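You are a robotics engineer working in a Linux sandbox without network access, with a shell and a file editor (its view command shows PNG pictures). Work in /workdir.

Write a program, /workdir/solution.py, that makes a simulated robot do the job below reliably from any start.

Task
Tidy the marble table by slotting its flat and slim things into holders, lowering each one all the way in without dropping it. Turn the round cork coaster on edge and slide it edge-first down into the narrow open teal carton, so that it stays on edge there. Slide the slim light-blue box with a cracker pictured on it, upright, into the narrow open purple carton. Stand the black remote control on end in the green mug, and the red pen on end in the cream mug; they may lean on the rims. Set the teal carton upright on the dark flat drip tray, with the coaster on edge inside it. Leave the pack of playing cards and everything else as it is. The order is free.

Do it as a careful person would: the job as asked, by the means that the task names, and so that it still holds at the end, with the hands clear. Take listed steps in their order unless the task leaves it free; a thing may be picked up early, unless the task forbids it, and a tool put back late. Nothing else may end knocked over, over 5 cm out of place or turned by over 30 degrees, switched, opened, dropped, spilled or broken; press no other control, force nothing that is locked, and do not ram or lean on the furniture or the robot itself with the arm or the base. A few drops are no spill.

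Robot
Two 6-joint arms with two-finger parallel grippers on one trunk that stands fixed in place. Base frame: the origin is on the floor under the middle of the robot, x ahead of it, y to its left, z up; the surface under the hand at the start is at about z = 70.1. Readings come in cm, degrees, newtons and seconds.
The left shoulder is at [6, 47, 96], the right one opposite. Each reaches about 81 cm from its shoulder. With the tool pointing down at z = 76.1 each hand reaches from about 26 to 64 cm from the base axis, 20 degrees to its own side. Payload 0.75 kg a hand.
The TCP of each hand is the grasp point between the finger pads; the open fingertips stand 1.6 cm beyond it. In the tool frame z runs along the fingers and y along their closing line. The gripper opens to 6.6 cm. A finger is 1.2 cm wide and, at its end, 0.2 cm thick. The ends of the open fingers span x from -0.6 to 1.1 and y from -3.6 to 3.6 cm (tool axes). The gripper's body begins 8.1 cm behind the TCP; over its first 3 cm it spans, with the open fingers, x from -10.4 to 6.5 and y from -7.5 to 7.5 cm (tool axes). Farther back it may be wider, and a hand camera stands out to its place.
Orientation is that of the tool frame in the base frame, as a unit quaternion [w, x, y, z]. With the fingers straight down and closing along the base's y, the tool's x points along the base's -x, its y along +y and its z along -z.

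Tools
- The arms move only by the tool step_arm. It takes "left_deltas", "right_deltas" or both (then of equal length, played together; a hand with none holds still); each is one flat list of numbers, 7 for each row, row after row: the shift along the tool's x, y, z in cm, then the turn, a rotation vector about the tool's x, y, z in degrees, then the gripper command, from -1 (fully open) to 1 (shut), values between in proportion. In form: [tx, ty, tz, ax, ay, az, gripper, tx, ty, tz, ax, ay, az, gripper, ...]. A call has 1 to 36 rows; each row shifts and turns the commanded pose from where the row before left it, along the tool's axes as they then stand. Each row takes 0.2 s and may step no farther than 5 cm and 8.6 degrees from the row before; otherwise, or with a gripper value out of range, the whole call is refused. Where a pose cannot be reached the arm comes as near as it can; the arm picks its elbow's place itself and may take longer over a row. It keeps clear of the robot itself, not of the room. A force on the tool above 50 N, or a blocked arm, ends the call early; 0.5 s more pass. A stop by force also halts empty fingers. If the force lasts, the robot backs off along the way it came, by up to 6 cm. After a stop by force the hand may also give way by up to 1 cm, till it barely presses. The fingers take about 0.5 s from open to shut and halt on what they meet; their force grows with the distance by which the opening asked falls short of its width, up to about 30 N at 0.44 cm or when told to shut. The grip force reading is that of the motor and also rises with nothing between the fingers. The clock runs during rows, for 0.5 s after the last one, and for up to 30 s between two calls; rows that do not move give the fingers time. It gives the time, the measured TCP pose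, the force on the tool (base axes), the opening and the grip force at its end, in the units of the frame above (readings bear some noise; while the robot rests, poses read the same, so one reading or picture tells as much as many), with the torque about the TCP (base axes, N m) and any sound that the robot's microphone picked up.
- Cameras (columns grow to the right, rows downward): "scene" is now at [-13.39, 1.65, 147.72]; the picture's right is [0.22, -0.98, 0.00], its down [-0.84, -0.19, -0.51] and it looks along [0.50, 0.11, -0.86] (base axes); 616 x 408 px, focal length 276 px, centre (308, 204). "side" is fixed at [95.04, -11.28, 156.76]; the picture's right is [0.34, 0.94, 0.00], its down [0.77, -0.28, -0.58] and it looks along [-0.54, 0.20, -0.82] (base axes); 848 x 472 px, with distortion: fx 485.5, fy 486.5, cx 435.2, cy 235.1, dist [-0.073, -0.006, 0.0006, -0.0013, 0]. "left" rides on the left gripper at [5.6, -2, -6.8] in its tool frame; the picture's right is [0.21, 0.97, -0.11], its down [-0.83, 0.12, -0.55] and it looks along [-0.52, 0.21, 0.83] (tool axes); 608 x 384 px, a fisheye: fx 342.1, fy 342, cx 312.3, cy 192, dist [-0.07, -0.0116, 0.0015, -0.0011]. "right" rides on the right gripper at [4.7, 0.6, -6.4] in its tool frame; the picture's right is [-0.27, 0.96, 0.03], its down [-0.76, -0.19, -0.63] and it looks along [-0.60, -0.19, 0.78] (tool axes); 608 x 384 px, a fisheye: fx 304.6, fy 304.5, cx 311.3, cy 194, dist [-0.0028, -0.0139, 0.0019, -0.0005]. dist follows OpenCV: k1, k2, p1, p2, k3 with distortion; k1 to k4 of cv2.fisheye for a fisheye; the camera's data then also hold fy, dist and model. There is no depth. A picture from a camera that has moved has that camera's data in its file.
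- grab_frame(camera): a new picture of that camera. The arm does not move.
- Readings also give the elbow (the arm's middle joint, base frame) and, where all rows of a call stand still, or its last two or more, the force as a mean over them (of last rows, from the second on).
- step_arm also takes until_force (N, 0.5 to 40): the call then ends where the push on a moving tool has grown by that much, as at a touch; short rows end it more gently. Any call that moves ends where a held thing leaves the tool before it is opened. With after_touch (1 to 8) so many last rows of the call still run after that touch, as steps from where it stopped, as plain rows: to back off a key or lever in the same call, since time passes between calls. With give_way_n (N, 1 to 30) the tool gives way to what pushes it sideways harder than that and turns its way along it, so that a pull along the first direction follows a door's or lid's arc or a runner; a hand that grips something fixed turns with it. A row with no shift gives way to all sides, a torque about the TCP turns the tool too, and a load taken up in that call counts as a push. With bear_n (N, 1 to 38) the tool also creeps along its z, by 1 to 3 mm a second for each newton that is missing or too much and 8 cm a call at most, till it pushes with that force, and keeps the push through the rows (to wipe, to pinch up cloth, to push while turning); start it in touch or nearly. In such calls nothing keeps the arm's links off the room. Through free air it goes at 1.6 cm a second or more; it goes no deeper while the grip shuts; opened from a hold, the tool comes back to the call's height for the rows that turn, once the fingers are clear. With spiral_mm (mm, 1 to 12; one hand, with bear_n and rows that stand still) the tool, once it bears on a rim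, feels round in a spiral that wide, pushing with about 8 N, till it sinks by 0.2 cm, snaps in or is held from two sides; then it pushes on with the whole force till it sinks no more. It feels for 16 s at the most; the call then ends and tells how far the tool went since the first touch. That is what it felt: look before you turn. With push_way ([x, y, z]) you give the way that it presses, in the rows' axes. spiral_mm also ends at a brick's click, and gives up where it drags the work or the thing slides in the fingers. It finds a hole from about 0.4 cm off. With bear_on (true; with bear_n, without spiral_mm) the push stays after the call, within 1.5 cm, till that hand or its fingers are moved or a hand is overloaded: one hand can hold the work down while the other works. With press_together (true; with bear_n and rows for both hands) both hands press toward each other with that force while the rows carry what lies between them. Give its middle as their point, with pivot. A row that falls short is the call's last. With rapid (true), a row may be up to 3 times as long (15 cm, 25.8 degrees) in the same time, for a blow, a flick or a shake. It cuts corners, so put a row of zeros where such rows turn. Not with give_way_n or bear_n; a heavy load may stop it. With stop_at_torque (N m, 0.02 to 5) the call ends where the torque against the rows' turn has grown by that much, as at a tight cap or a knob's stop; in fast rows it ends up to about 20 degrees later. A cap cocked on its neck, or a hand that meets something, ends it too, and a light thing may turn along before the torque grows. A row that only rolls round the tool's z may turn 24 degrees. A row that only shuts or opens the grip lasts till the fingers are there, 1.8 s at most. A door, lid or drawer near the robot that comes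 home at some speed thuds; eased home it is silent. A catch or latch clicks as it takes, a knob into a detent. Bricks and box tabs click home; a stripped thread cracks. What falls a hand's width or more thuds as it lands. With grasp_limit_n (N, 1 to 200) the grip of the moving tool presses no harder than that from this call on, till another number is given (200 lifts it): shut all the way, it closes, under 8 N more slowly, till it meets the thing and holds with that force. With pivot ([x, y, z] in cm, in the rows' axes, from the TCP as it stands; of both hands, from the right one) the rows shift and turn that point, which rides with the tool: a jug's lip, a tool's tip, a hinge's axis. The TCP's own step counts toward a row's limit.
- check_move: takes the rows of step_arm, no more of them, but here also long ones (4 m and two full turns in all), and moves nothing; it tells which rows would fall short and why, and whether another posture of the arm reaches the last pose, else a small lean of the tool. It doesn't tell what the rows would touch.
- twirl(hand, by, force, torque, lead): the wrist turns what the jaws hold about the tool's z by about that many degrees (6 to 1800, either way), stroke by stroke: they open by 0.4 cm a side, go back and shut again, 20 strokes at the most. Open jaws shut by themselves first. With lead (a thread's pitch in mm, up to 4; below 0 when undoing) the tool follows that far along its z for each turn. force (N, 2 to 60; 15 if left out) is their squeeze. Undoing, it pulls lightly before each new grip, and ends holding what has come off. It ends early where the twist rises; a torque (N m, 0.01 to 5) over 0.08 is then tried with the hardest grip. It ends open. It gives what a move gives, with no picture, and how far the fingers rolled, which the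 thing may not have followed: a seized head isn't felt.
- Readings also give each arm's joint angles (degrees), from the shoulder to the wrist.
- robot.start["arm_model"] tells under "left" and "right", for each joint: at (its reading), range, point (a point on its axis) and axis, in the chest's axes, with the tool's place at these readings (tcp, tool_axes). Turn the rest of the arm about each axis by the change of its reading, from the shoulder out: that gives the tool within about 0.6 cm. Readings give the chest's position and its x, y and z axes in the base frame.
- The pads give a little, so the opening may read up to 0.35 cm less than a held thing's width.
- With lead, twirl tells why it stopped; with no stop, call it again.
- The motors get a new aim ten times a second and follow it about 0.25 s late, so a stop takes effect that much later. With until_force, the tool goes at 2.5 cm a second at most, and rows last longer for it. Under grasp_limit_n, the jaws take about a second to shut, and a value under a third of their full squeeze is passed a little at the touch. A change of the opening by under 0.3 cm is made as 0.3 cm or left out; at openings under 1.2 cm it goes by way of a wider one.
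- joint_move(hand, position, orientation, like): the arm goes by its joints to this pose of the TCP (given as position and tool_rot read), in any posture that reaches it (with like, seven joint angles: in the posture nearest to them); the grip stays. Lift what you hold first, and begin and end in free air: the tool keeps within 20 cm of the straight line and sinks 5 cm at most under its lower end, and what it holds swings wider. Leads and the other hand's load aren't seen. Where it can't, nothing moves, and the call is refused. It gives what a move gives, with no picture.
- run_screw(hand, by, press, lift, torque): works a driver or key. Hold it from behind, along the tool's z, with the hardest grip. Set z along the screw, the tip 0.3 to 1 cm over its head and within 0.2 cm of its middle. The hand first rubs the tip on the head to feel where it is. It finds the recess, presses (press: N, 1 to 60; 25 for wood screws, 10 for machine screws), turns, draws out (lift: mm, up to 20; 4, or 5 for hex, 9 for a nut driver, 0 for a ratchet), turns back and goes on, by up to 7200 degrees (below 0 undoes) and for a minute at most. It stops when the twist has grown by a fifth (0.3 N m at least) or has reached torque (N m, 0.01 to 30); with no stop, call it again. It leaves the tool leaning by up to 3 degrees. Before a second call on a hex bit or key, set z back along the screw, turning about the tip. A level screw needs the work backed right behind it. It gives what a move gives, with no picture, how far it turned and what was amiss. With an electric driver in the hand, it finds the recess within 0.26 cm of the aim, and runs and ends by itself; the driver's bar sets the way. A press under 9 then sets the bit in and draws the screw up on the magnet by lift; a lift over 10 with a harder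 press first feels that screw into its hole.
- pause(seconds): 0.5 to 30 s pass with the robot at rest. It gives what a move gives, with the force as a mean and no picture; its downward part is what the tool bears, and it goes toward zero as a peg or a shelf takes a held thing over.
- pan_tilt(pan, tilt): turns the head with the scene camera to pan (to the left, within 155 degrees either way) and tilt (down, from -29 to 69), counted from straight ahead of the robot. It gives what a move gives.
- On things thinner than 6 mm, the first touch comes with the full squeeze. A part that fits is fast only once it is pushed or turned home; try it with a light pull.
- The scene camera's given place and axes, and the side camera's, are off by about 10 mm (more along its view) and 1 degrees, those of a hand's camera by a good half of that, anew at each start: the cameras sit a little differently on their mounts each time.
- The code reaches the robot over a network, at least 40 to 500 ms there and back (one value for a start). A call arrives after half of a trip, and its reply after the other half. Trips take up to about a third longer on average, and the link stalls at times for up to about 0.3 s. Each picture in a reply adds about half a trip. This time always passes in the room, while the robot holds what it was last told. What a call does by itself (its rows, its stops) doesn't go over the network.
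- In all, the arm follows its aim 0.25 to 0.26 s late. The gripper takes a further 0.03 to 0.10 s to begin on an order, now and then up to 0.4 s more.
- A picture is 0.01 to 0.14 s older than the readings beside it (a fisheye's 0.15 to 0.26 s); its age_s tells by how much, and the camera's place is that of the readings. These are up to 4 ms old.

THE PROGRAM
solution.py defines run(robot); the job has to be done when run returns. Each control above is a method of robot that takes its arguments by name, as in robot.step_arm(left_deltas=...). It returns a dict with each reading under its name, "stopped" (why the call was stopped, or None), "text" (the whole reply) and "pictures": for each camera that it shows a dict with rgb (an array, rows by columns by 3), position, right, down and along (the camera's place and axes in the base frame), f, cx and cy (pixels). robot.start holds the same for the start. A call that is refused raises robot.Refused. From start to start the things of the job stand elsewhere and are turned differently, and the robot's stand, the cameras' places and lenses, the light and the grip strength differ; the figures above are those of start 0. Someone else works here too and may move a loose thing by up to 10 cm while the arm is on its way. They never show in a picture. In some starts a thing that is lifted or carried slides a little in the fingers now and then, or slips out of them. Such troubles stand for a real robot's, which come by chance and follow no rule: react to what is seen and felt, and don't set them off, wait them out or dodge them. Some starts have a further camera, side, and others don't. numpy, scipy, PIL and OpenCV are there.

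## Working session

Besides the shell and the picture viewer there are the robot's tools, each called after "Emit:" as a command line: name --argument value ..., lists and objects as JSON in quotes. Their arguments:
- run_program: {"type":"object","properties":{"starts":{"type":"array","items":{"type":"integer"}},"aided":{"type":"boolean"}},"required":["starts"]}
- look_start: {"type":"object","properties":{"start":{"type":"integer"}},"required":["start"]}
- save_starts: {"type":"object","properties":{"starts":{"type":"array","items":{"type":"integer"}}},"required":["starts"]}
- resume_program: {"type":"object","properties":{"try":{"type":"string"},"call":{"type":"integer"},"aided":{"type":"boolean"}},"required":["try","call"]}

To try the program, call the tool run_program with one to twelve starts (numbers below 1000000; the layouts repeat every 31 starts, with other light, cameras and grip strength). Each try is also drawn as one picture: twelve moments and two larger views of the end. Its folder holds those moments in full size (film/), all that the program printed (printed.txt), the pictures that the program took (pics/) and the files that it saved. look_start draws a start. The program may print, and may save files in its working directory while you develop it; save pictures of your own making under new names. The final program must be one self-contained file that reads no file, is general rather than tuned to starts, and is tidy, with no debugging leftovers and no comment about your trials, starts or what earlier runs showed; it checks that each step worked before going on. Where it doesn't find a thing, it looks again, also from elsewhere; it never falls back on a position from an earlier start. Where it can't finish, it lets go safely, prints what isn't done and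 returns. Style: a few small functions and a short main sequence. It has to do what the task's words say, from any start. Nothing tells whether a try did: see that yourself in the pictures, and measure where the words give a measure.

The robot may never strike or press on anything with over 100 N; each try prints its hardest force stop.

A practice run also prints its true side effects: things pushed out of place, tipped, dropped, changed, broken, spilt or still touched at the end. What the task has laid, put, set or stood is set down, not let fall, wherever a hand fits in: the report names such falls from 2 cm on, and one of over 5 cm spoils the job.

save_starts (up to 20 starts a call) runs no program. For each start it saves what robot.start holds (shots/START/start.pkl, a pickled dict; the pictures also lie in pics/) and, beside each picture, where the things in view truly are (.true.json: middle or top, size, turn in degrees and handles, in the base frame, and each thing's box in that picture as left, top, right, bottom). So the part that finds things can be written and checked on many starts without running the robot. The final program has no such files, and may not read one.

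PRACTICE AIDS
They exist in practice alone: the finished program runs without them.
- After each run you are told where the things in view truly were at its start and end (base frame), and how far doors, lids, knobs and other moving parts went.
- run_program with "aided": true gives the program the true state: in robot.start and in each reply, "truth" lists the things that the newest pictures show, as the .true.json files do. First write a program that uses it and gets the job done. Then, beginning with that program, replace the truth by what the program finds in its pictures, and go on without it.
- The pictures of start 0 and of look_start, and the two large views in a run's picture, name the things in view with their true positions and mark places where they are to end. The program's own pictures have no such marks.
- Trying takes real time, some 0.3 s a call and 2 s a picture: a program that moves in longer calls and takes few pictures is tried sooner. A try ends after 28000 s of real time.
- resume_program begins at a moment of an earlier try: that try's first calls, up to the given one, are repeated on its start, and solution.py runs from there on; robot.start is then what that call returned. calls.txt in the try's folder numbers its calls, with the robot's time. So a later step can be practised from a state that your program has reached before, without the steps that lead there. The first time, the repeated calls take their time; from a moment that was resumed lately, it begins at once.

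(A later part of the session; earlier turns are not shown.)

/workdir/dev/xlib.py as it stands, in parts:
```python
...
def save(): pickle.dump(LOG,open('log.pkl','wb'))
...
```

```bash
cd /workdir && cat > dev/ends.py <<'EOF'
import glob, sys
from PIL import Image, ImageDraw
for run in sys.argv[1:]:
    dirs = sorted(glob.glob(f'runs/{run}_*'))
    W, H = 660, 330
    sheet = Image.new('RGB', (3*W, 4*H))
    for i, d in enumerate(dirs):
        im = Image.open(sorted(glob.glob(d+'/film/*'))[-1]).convert('RGB').crop((190, 105, 570, 295)).resize((W, H), Image.LANCZOS)
        im = im.point(lambda v: min(255, int(255*(v/255)**0.75)))
        ImageDraw.Draw(im).text((5, 5), d.split('start')[1], fill='yellow')
        sheet.paste(im, (i % 3*W, i//3*H))
    sheet.save(f'out/ends_{run}.png')
EOF
python3 dev/ends.py 079 080 081
```

```text
(no output)
```

View /workdir/out/ends_081.png

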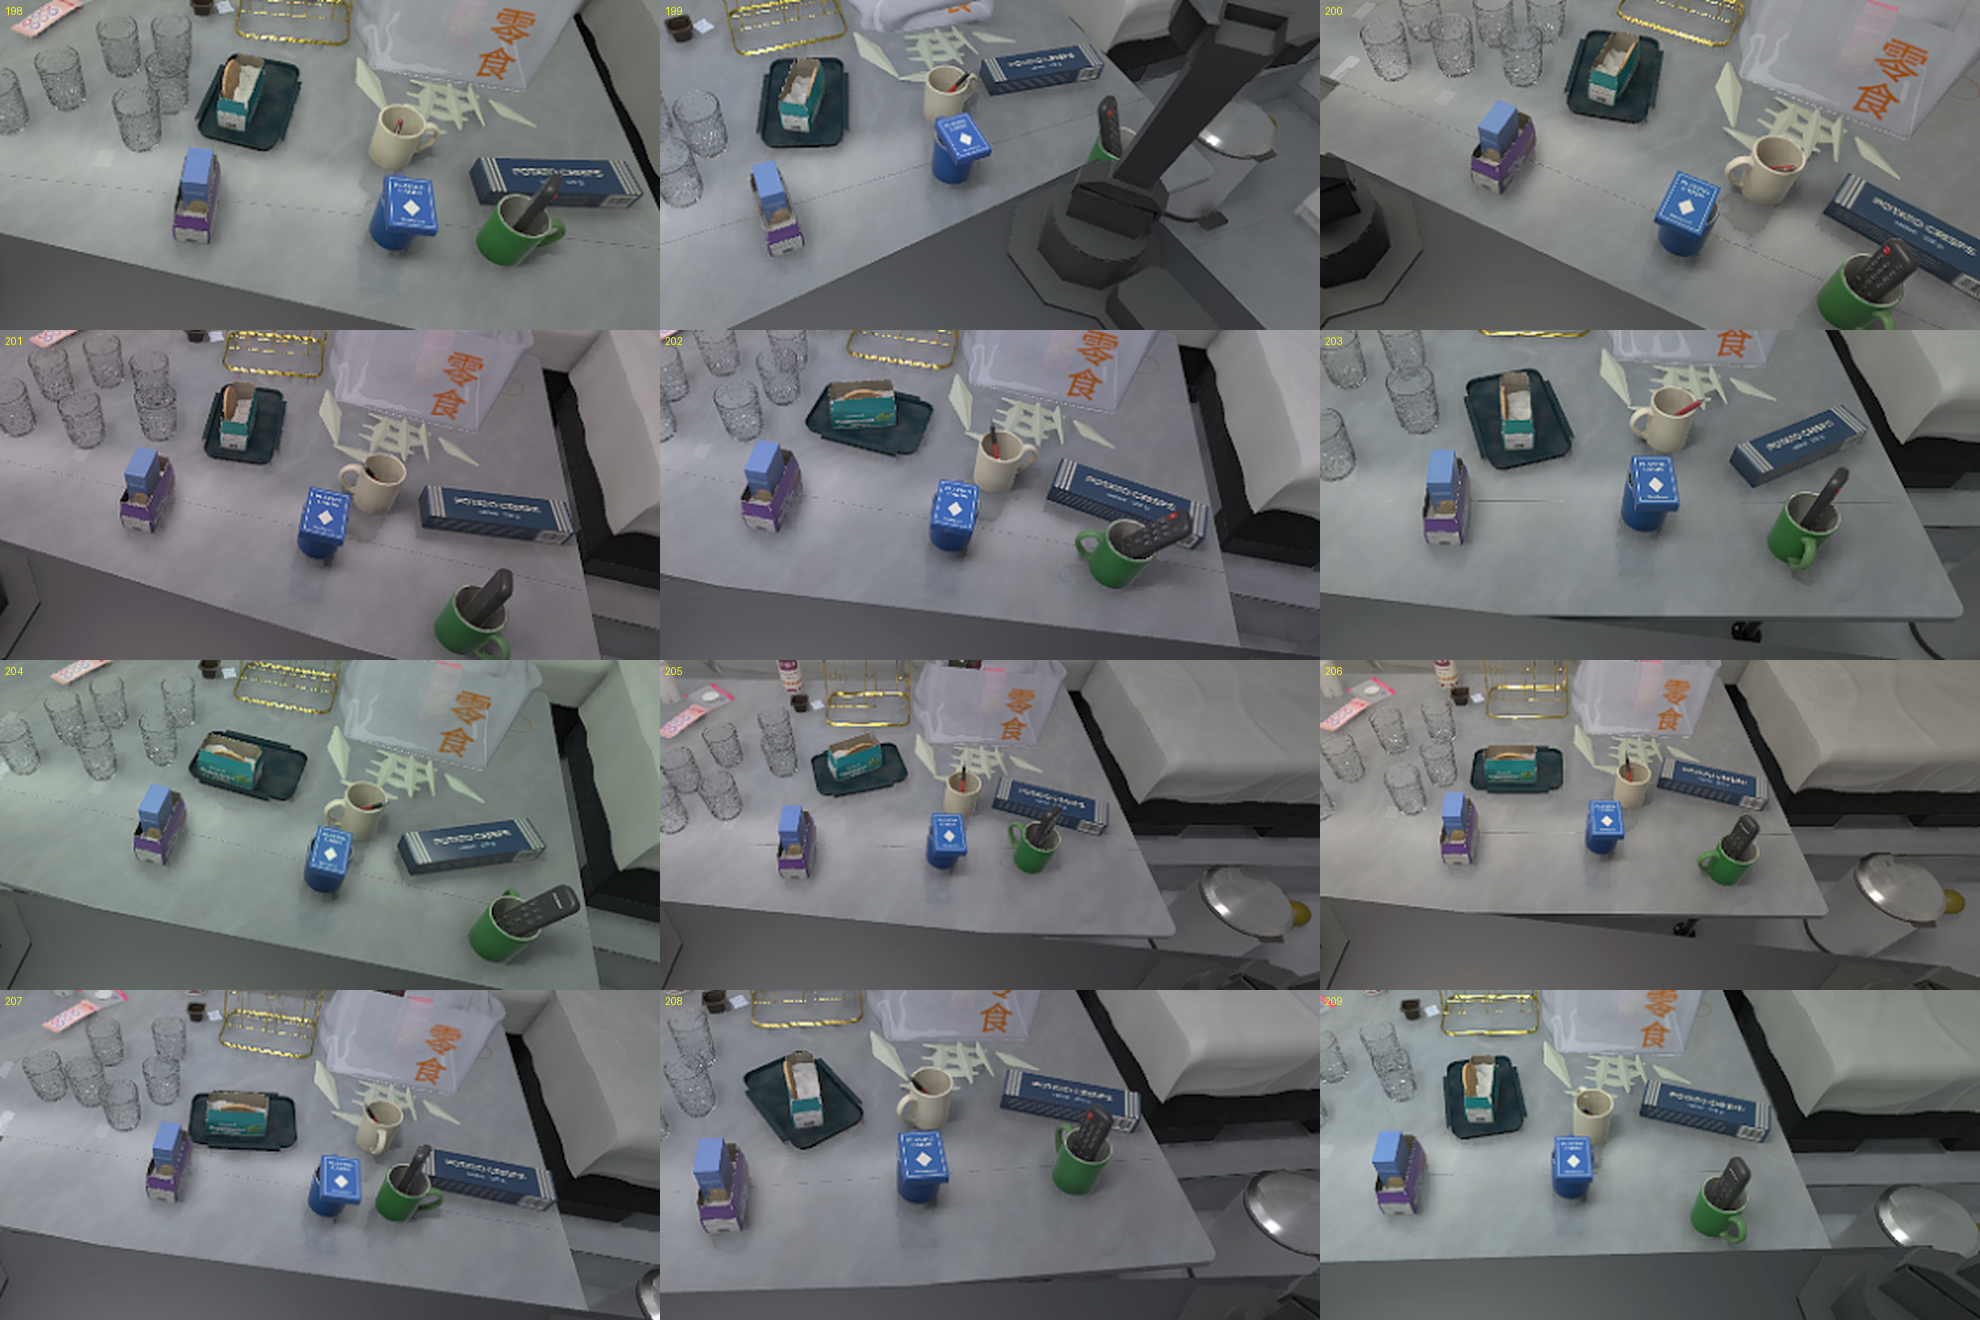

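View /workdir/out/ends_080.png

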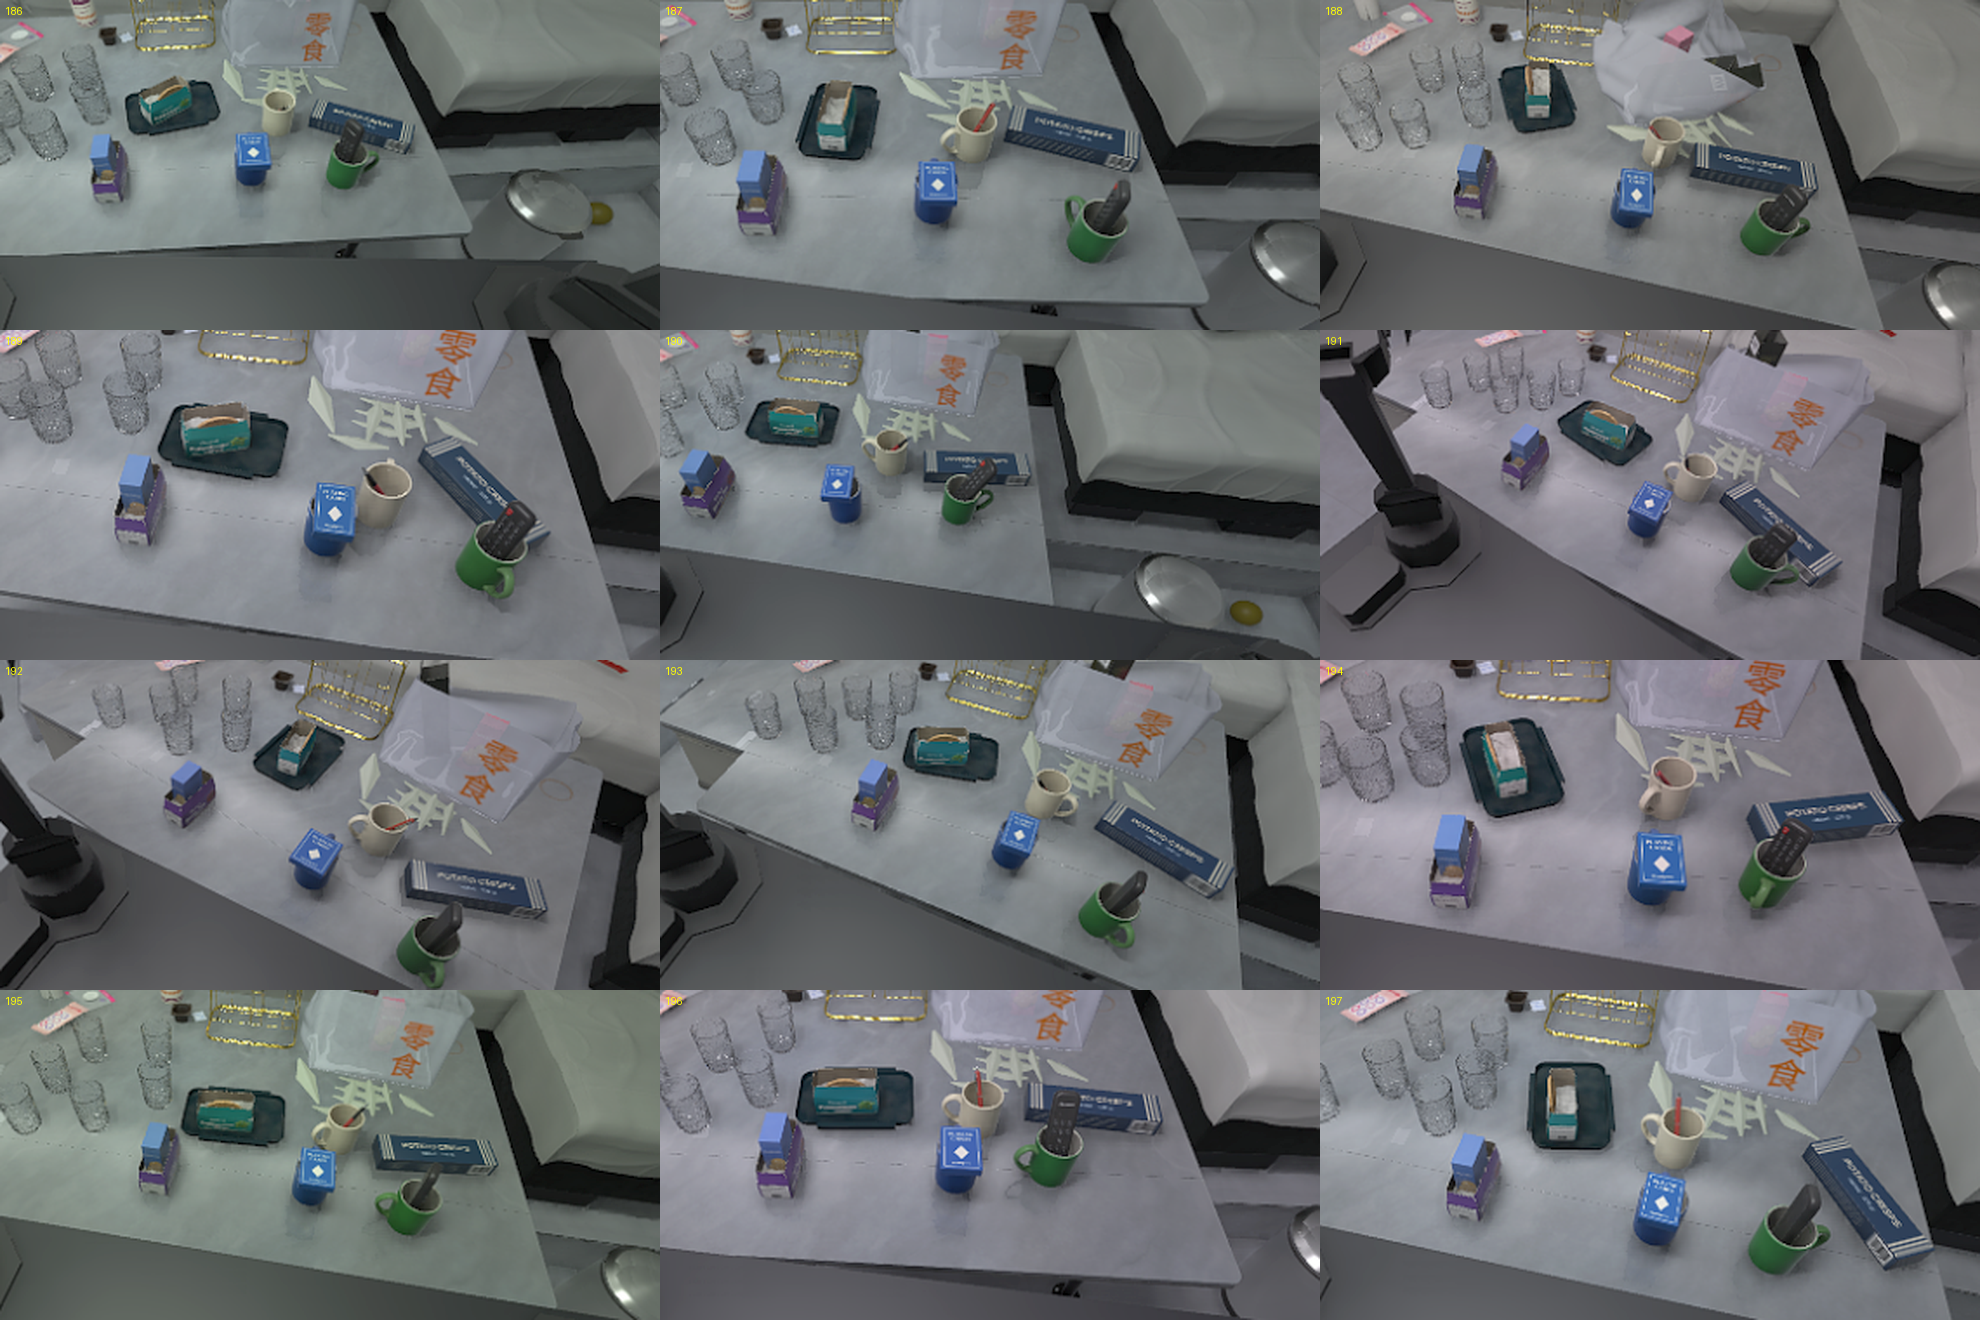

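View /workdir/out/ends_079.png

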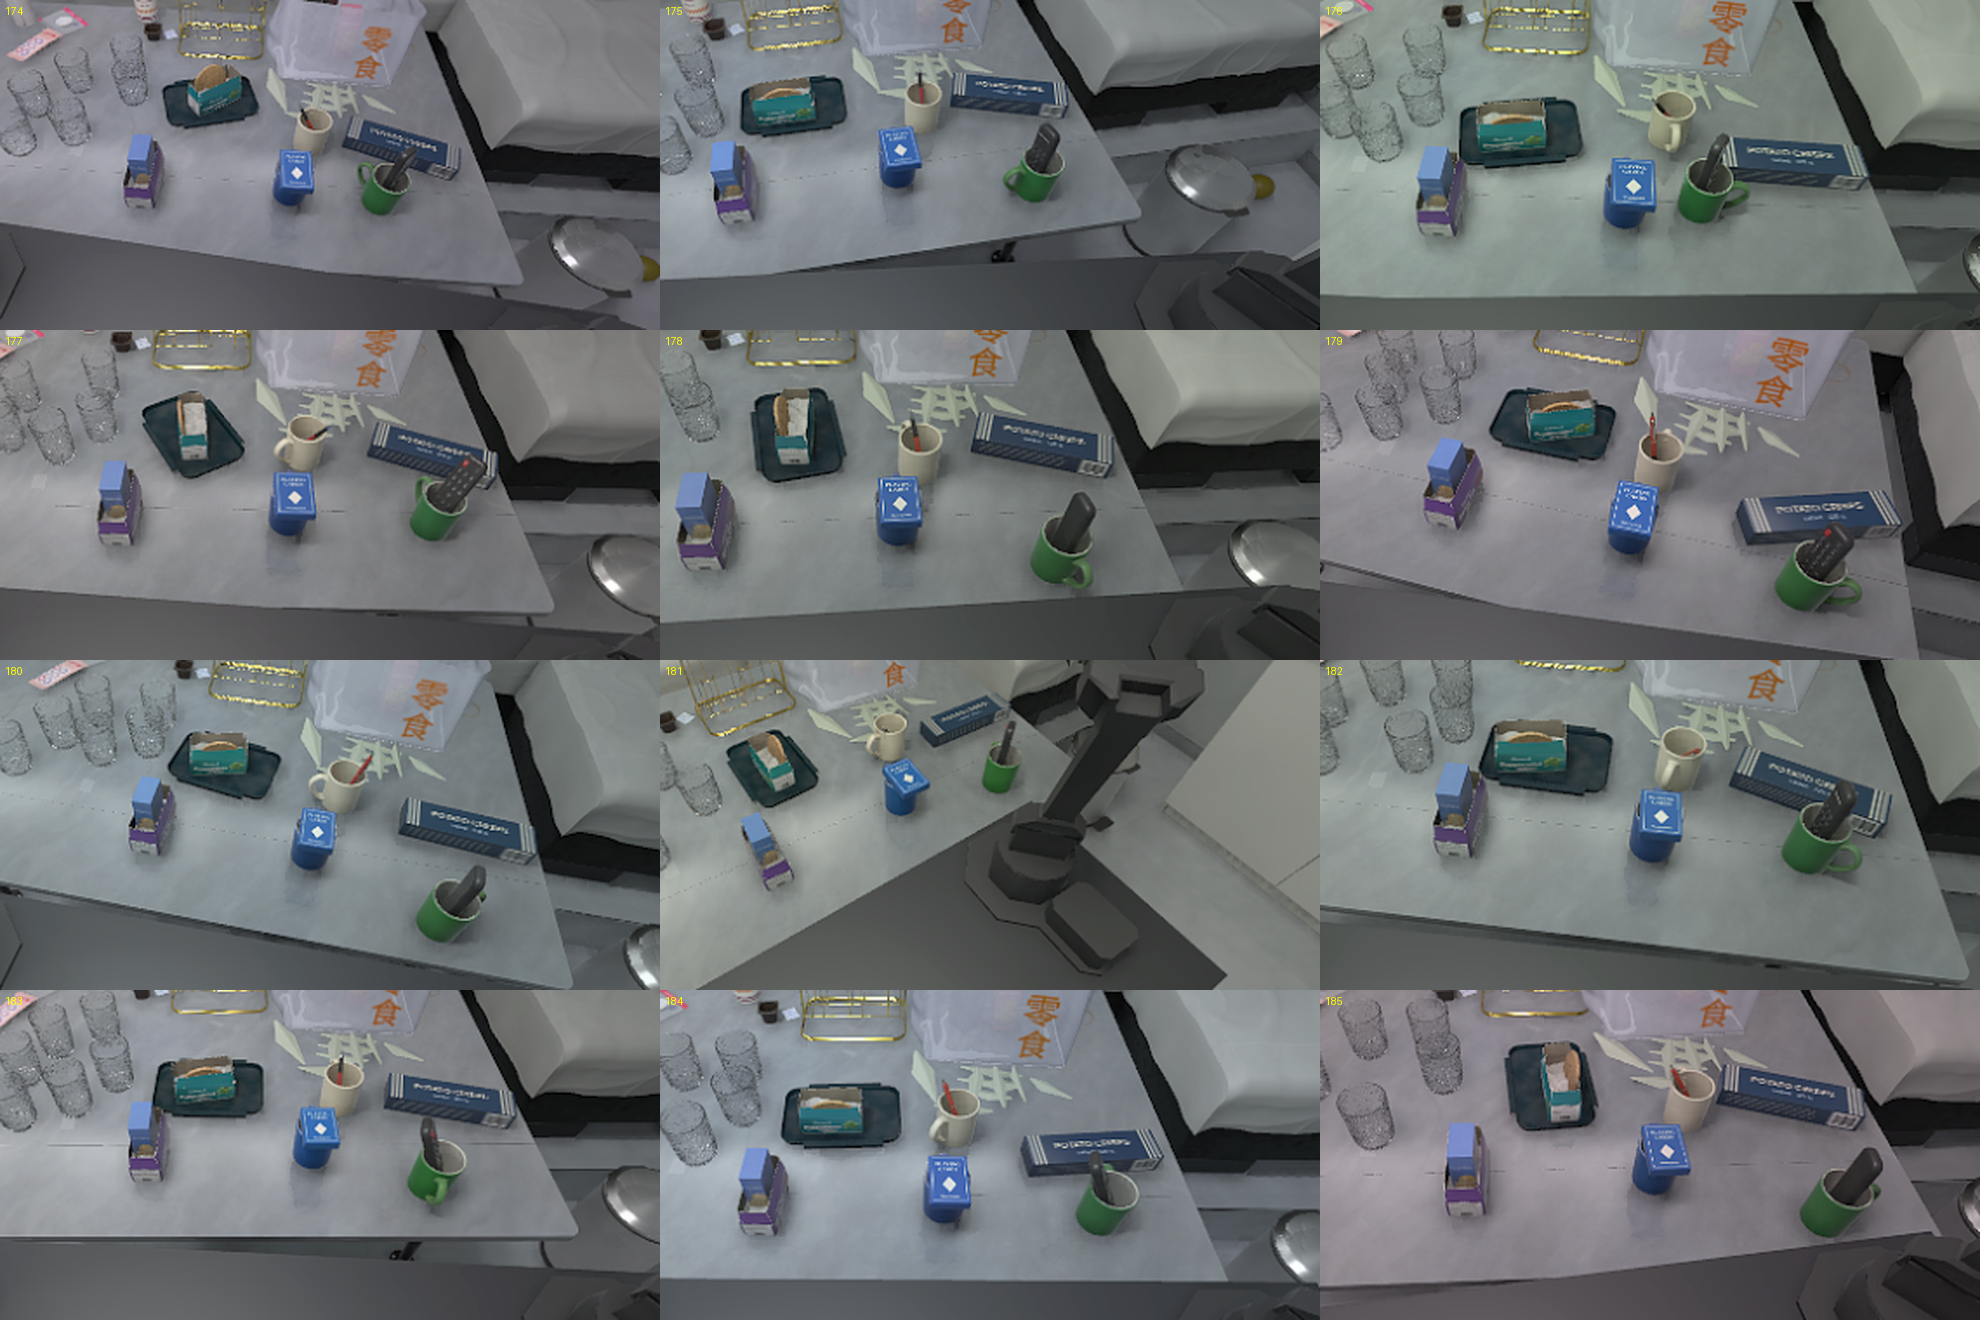

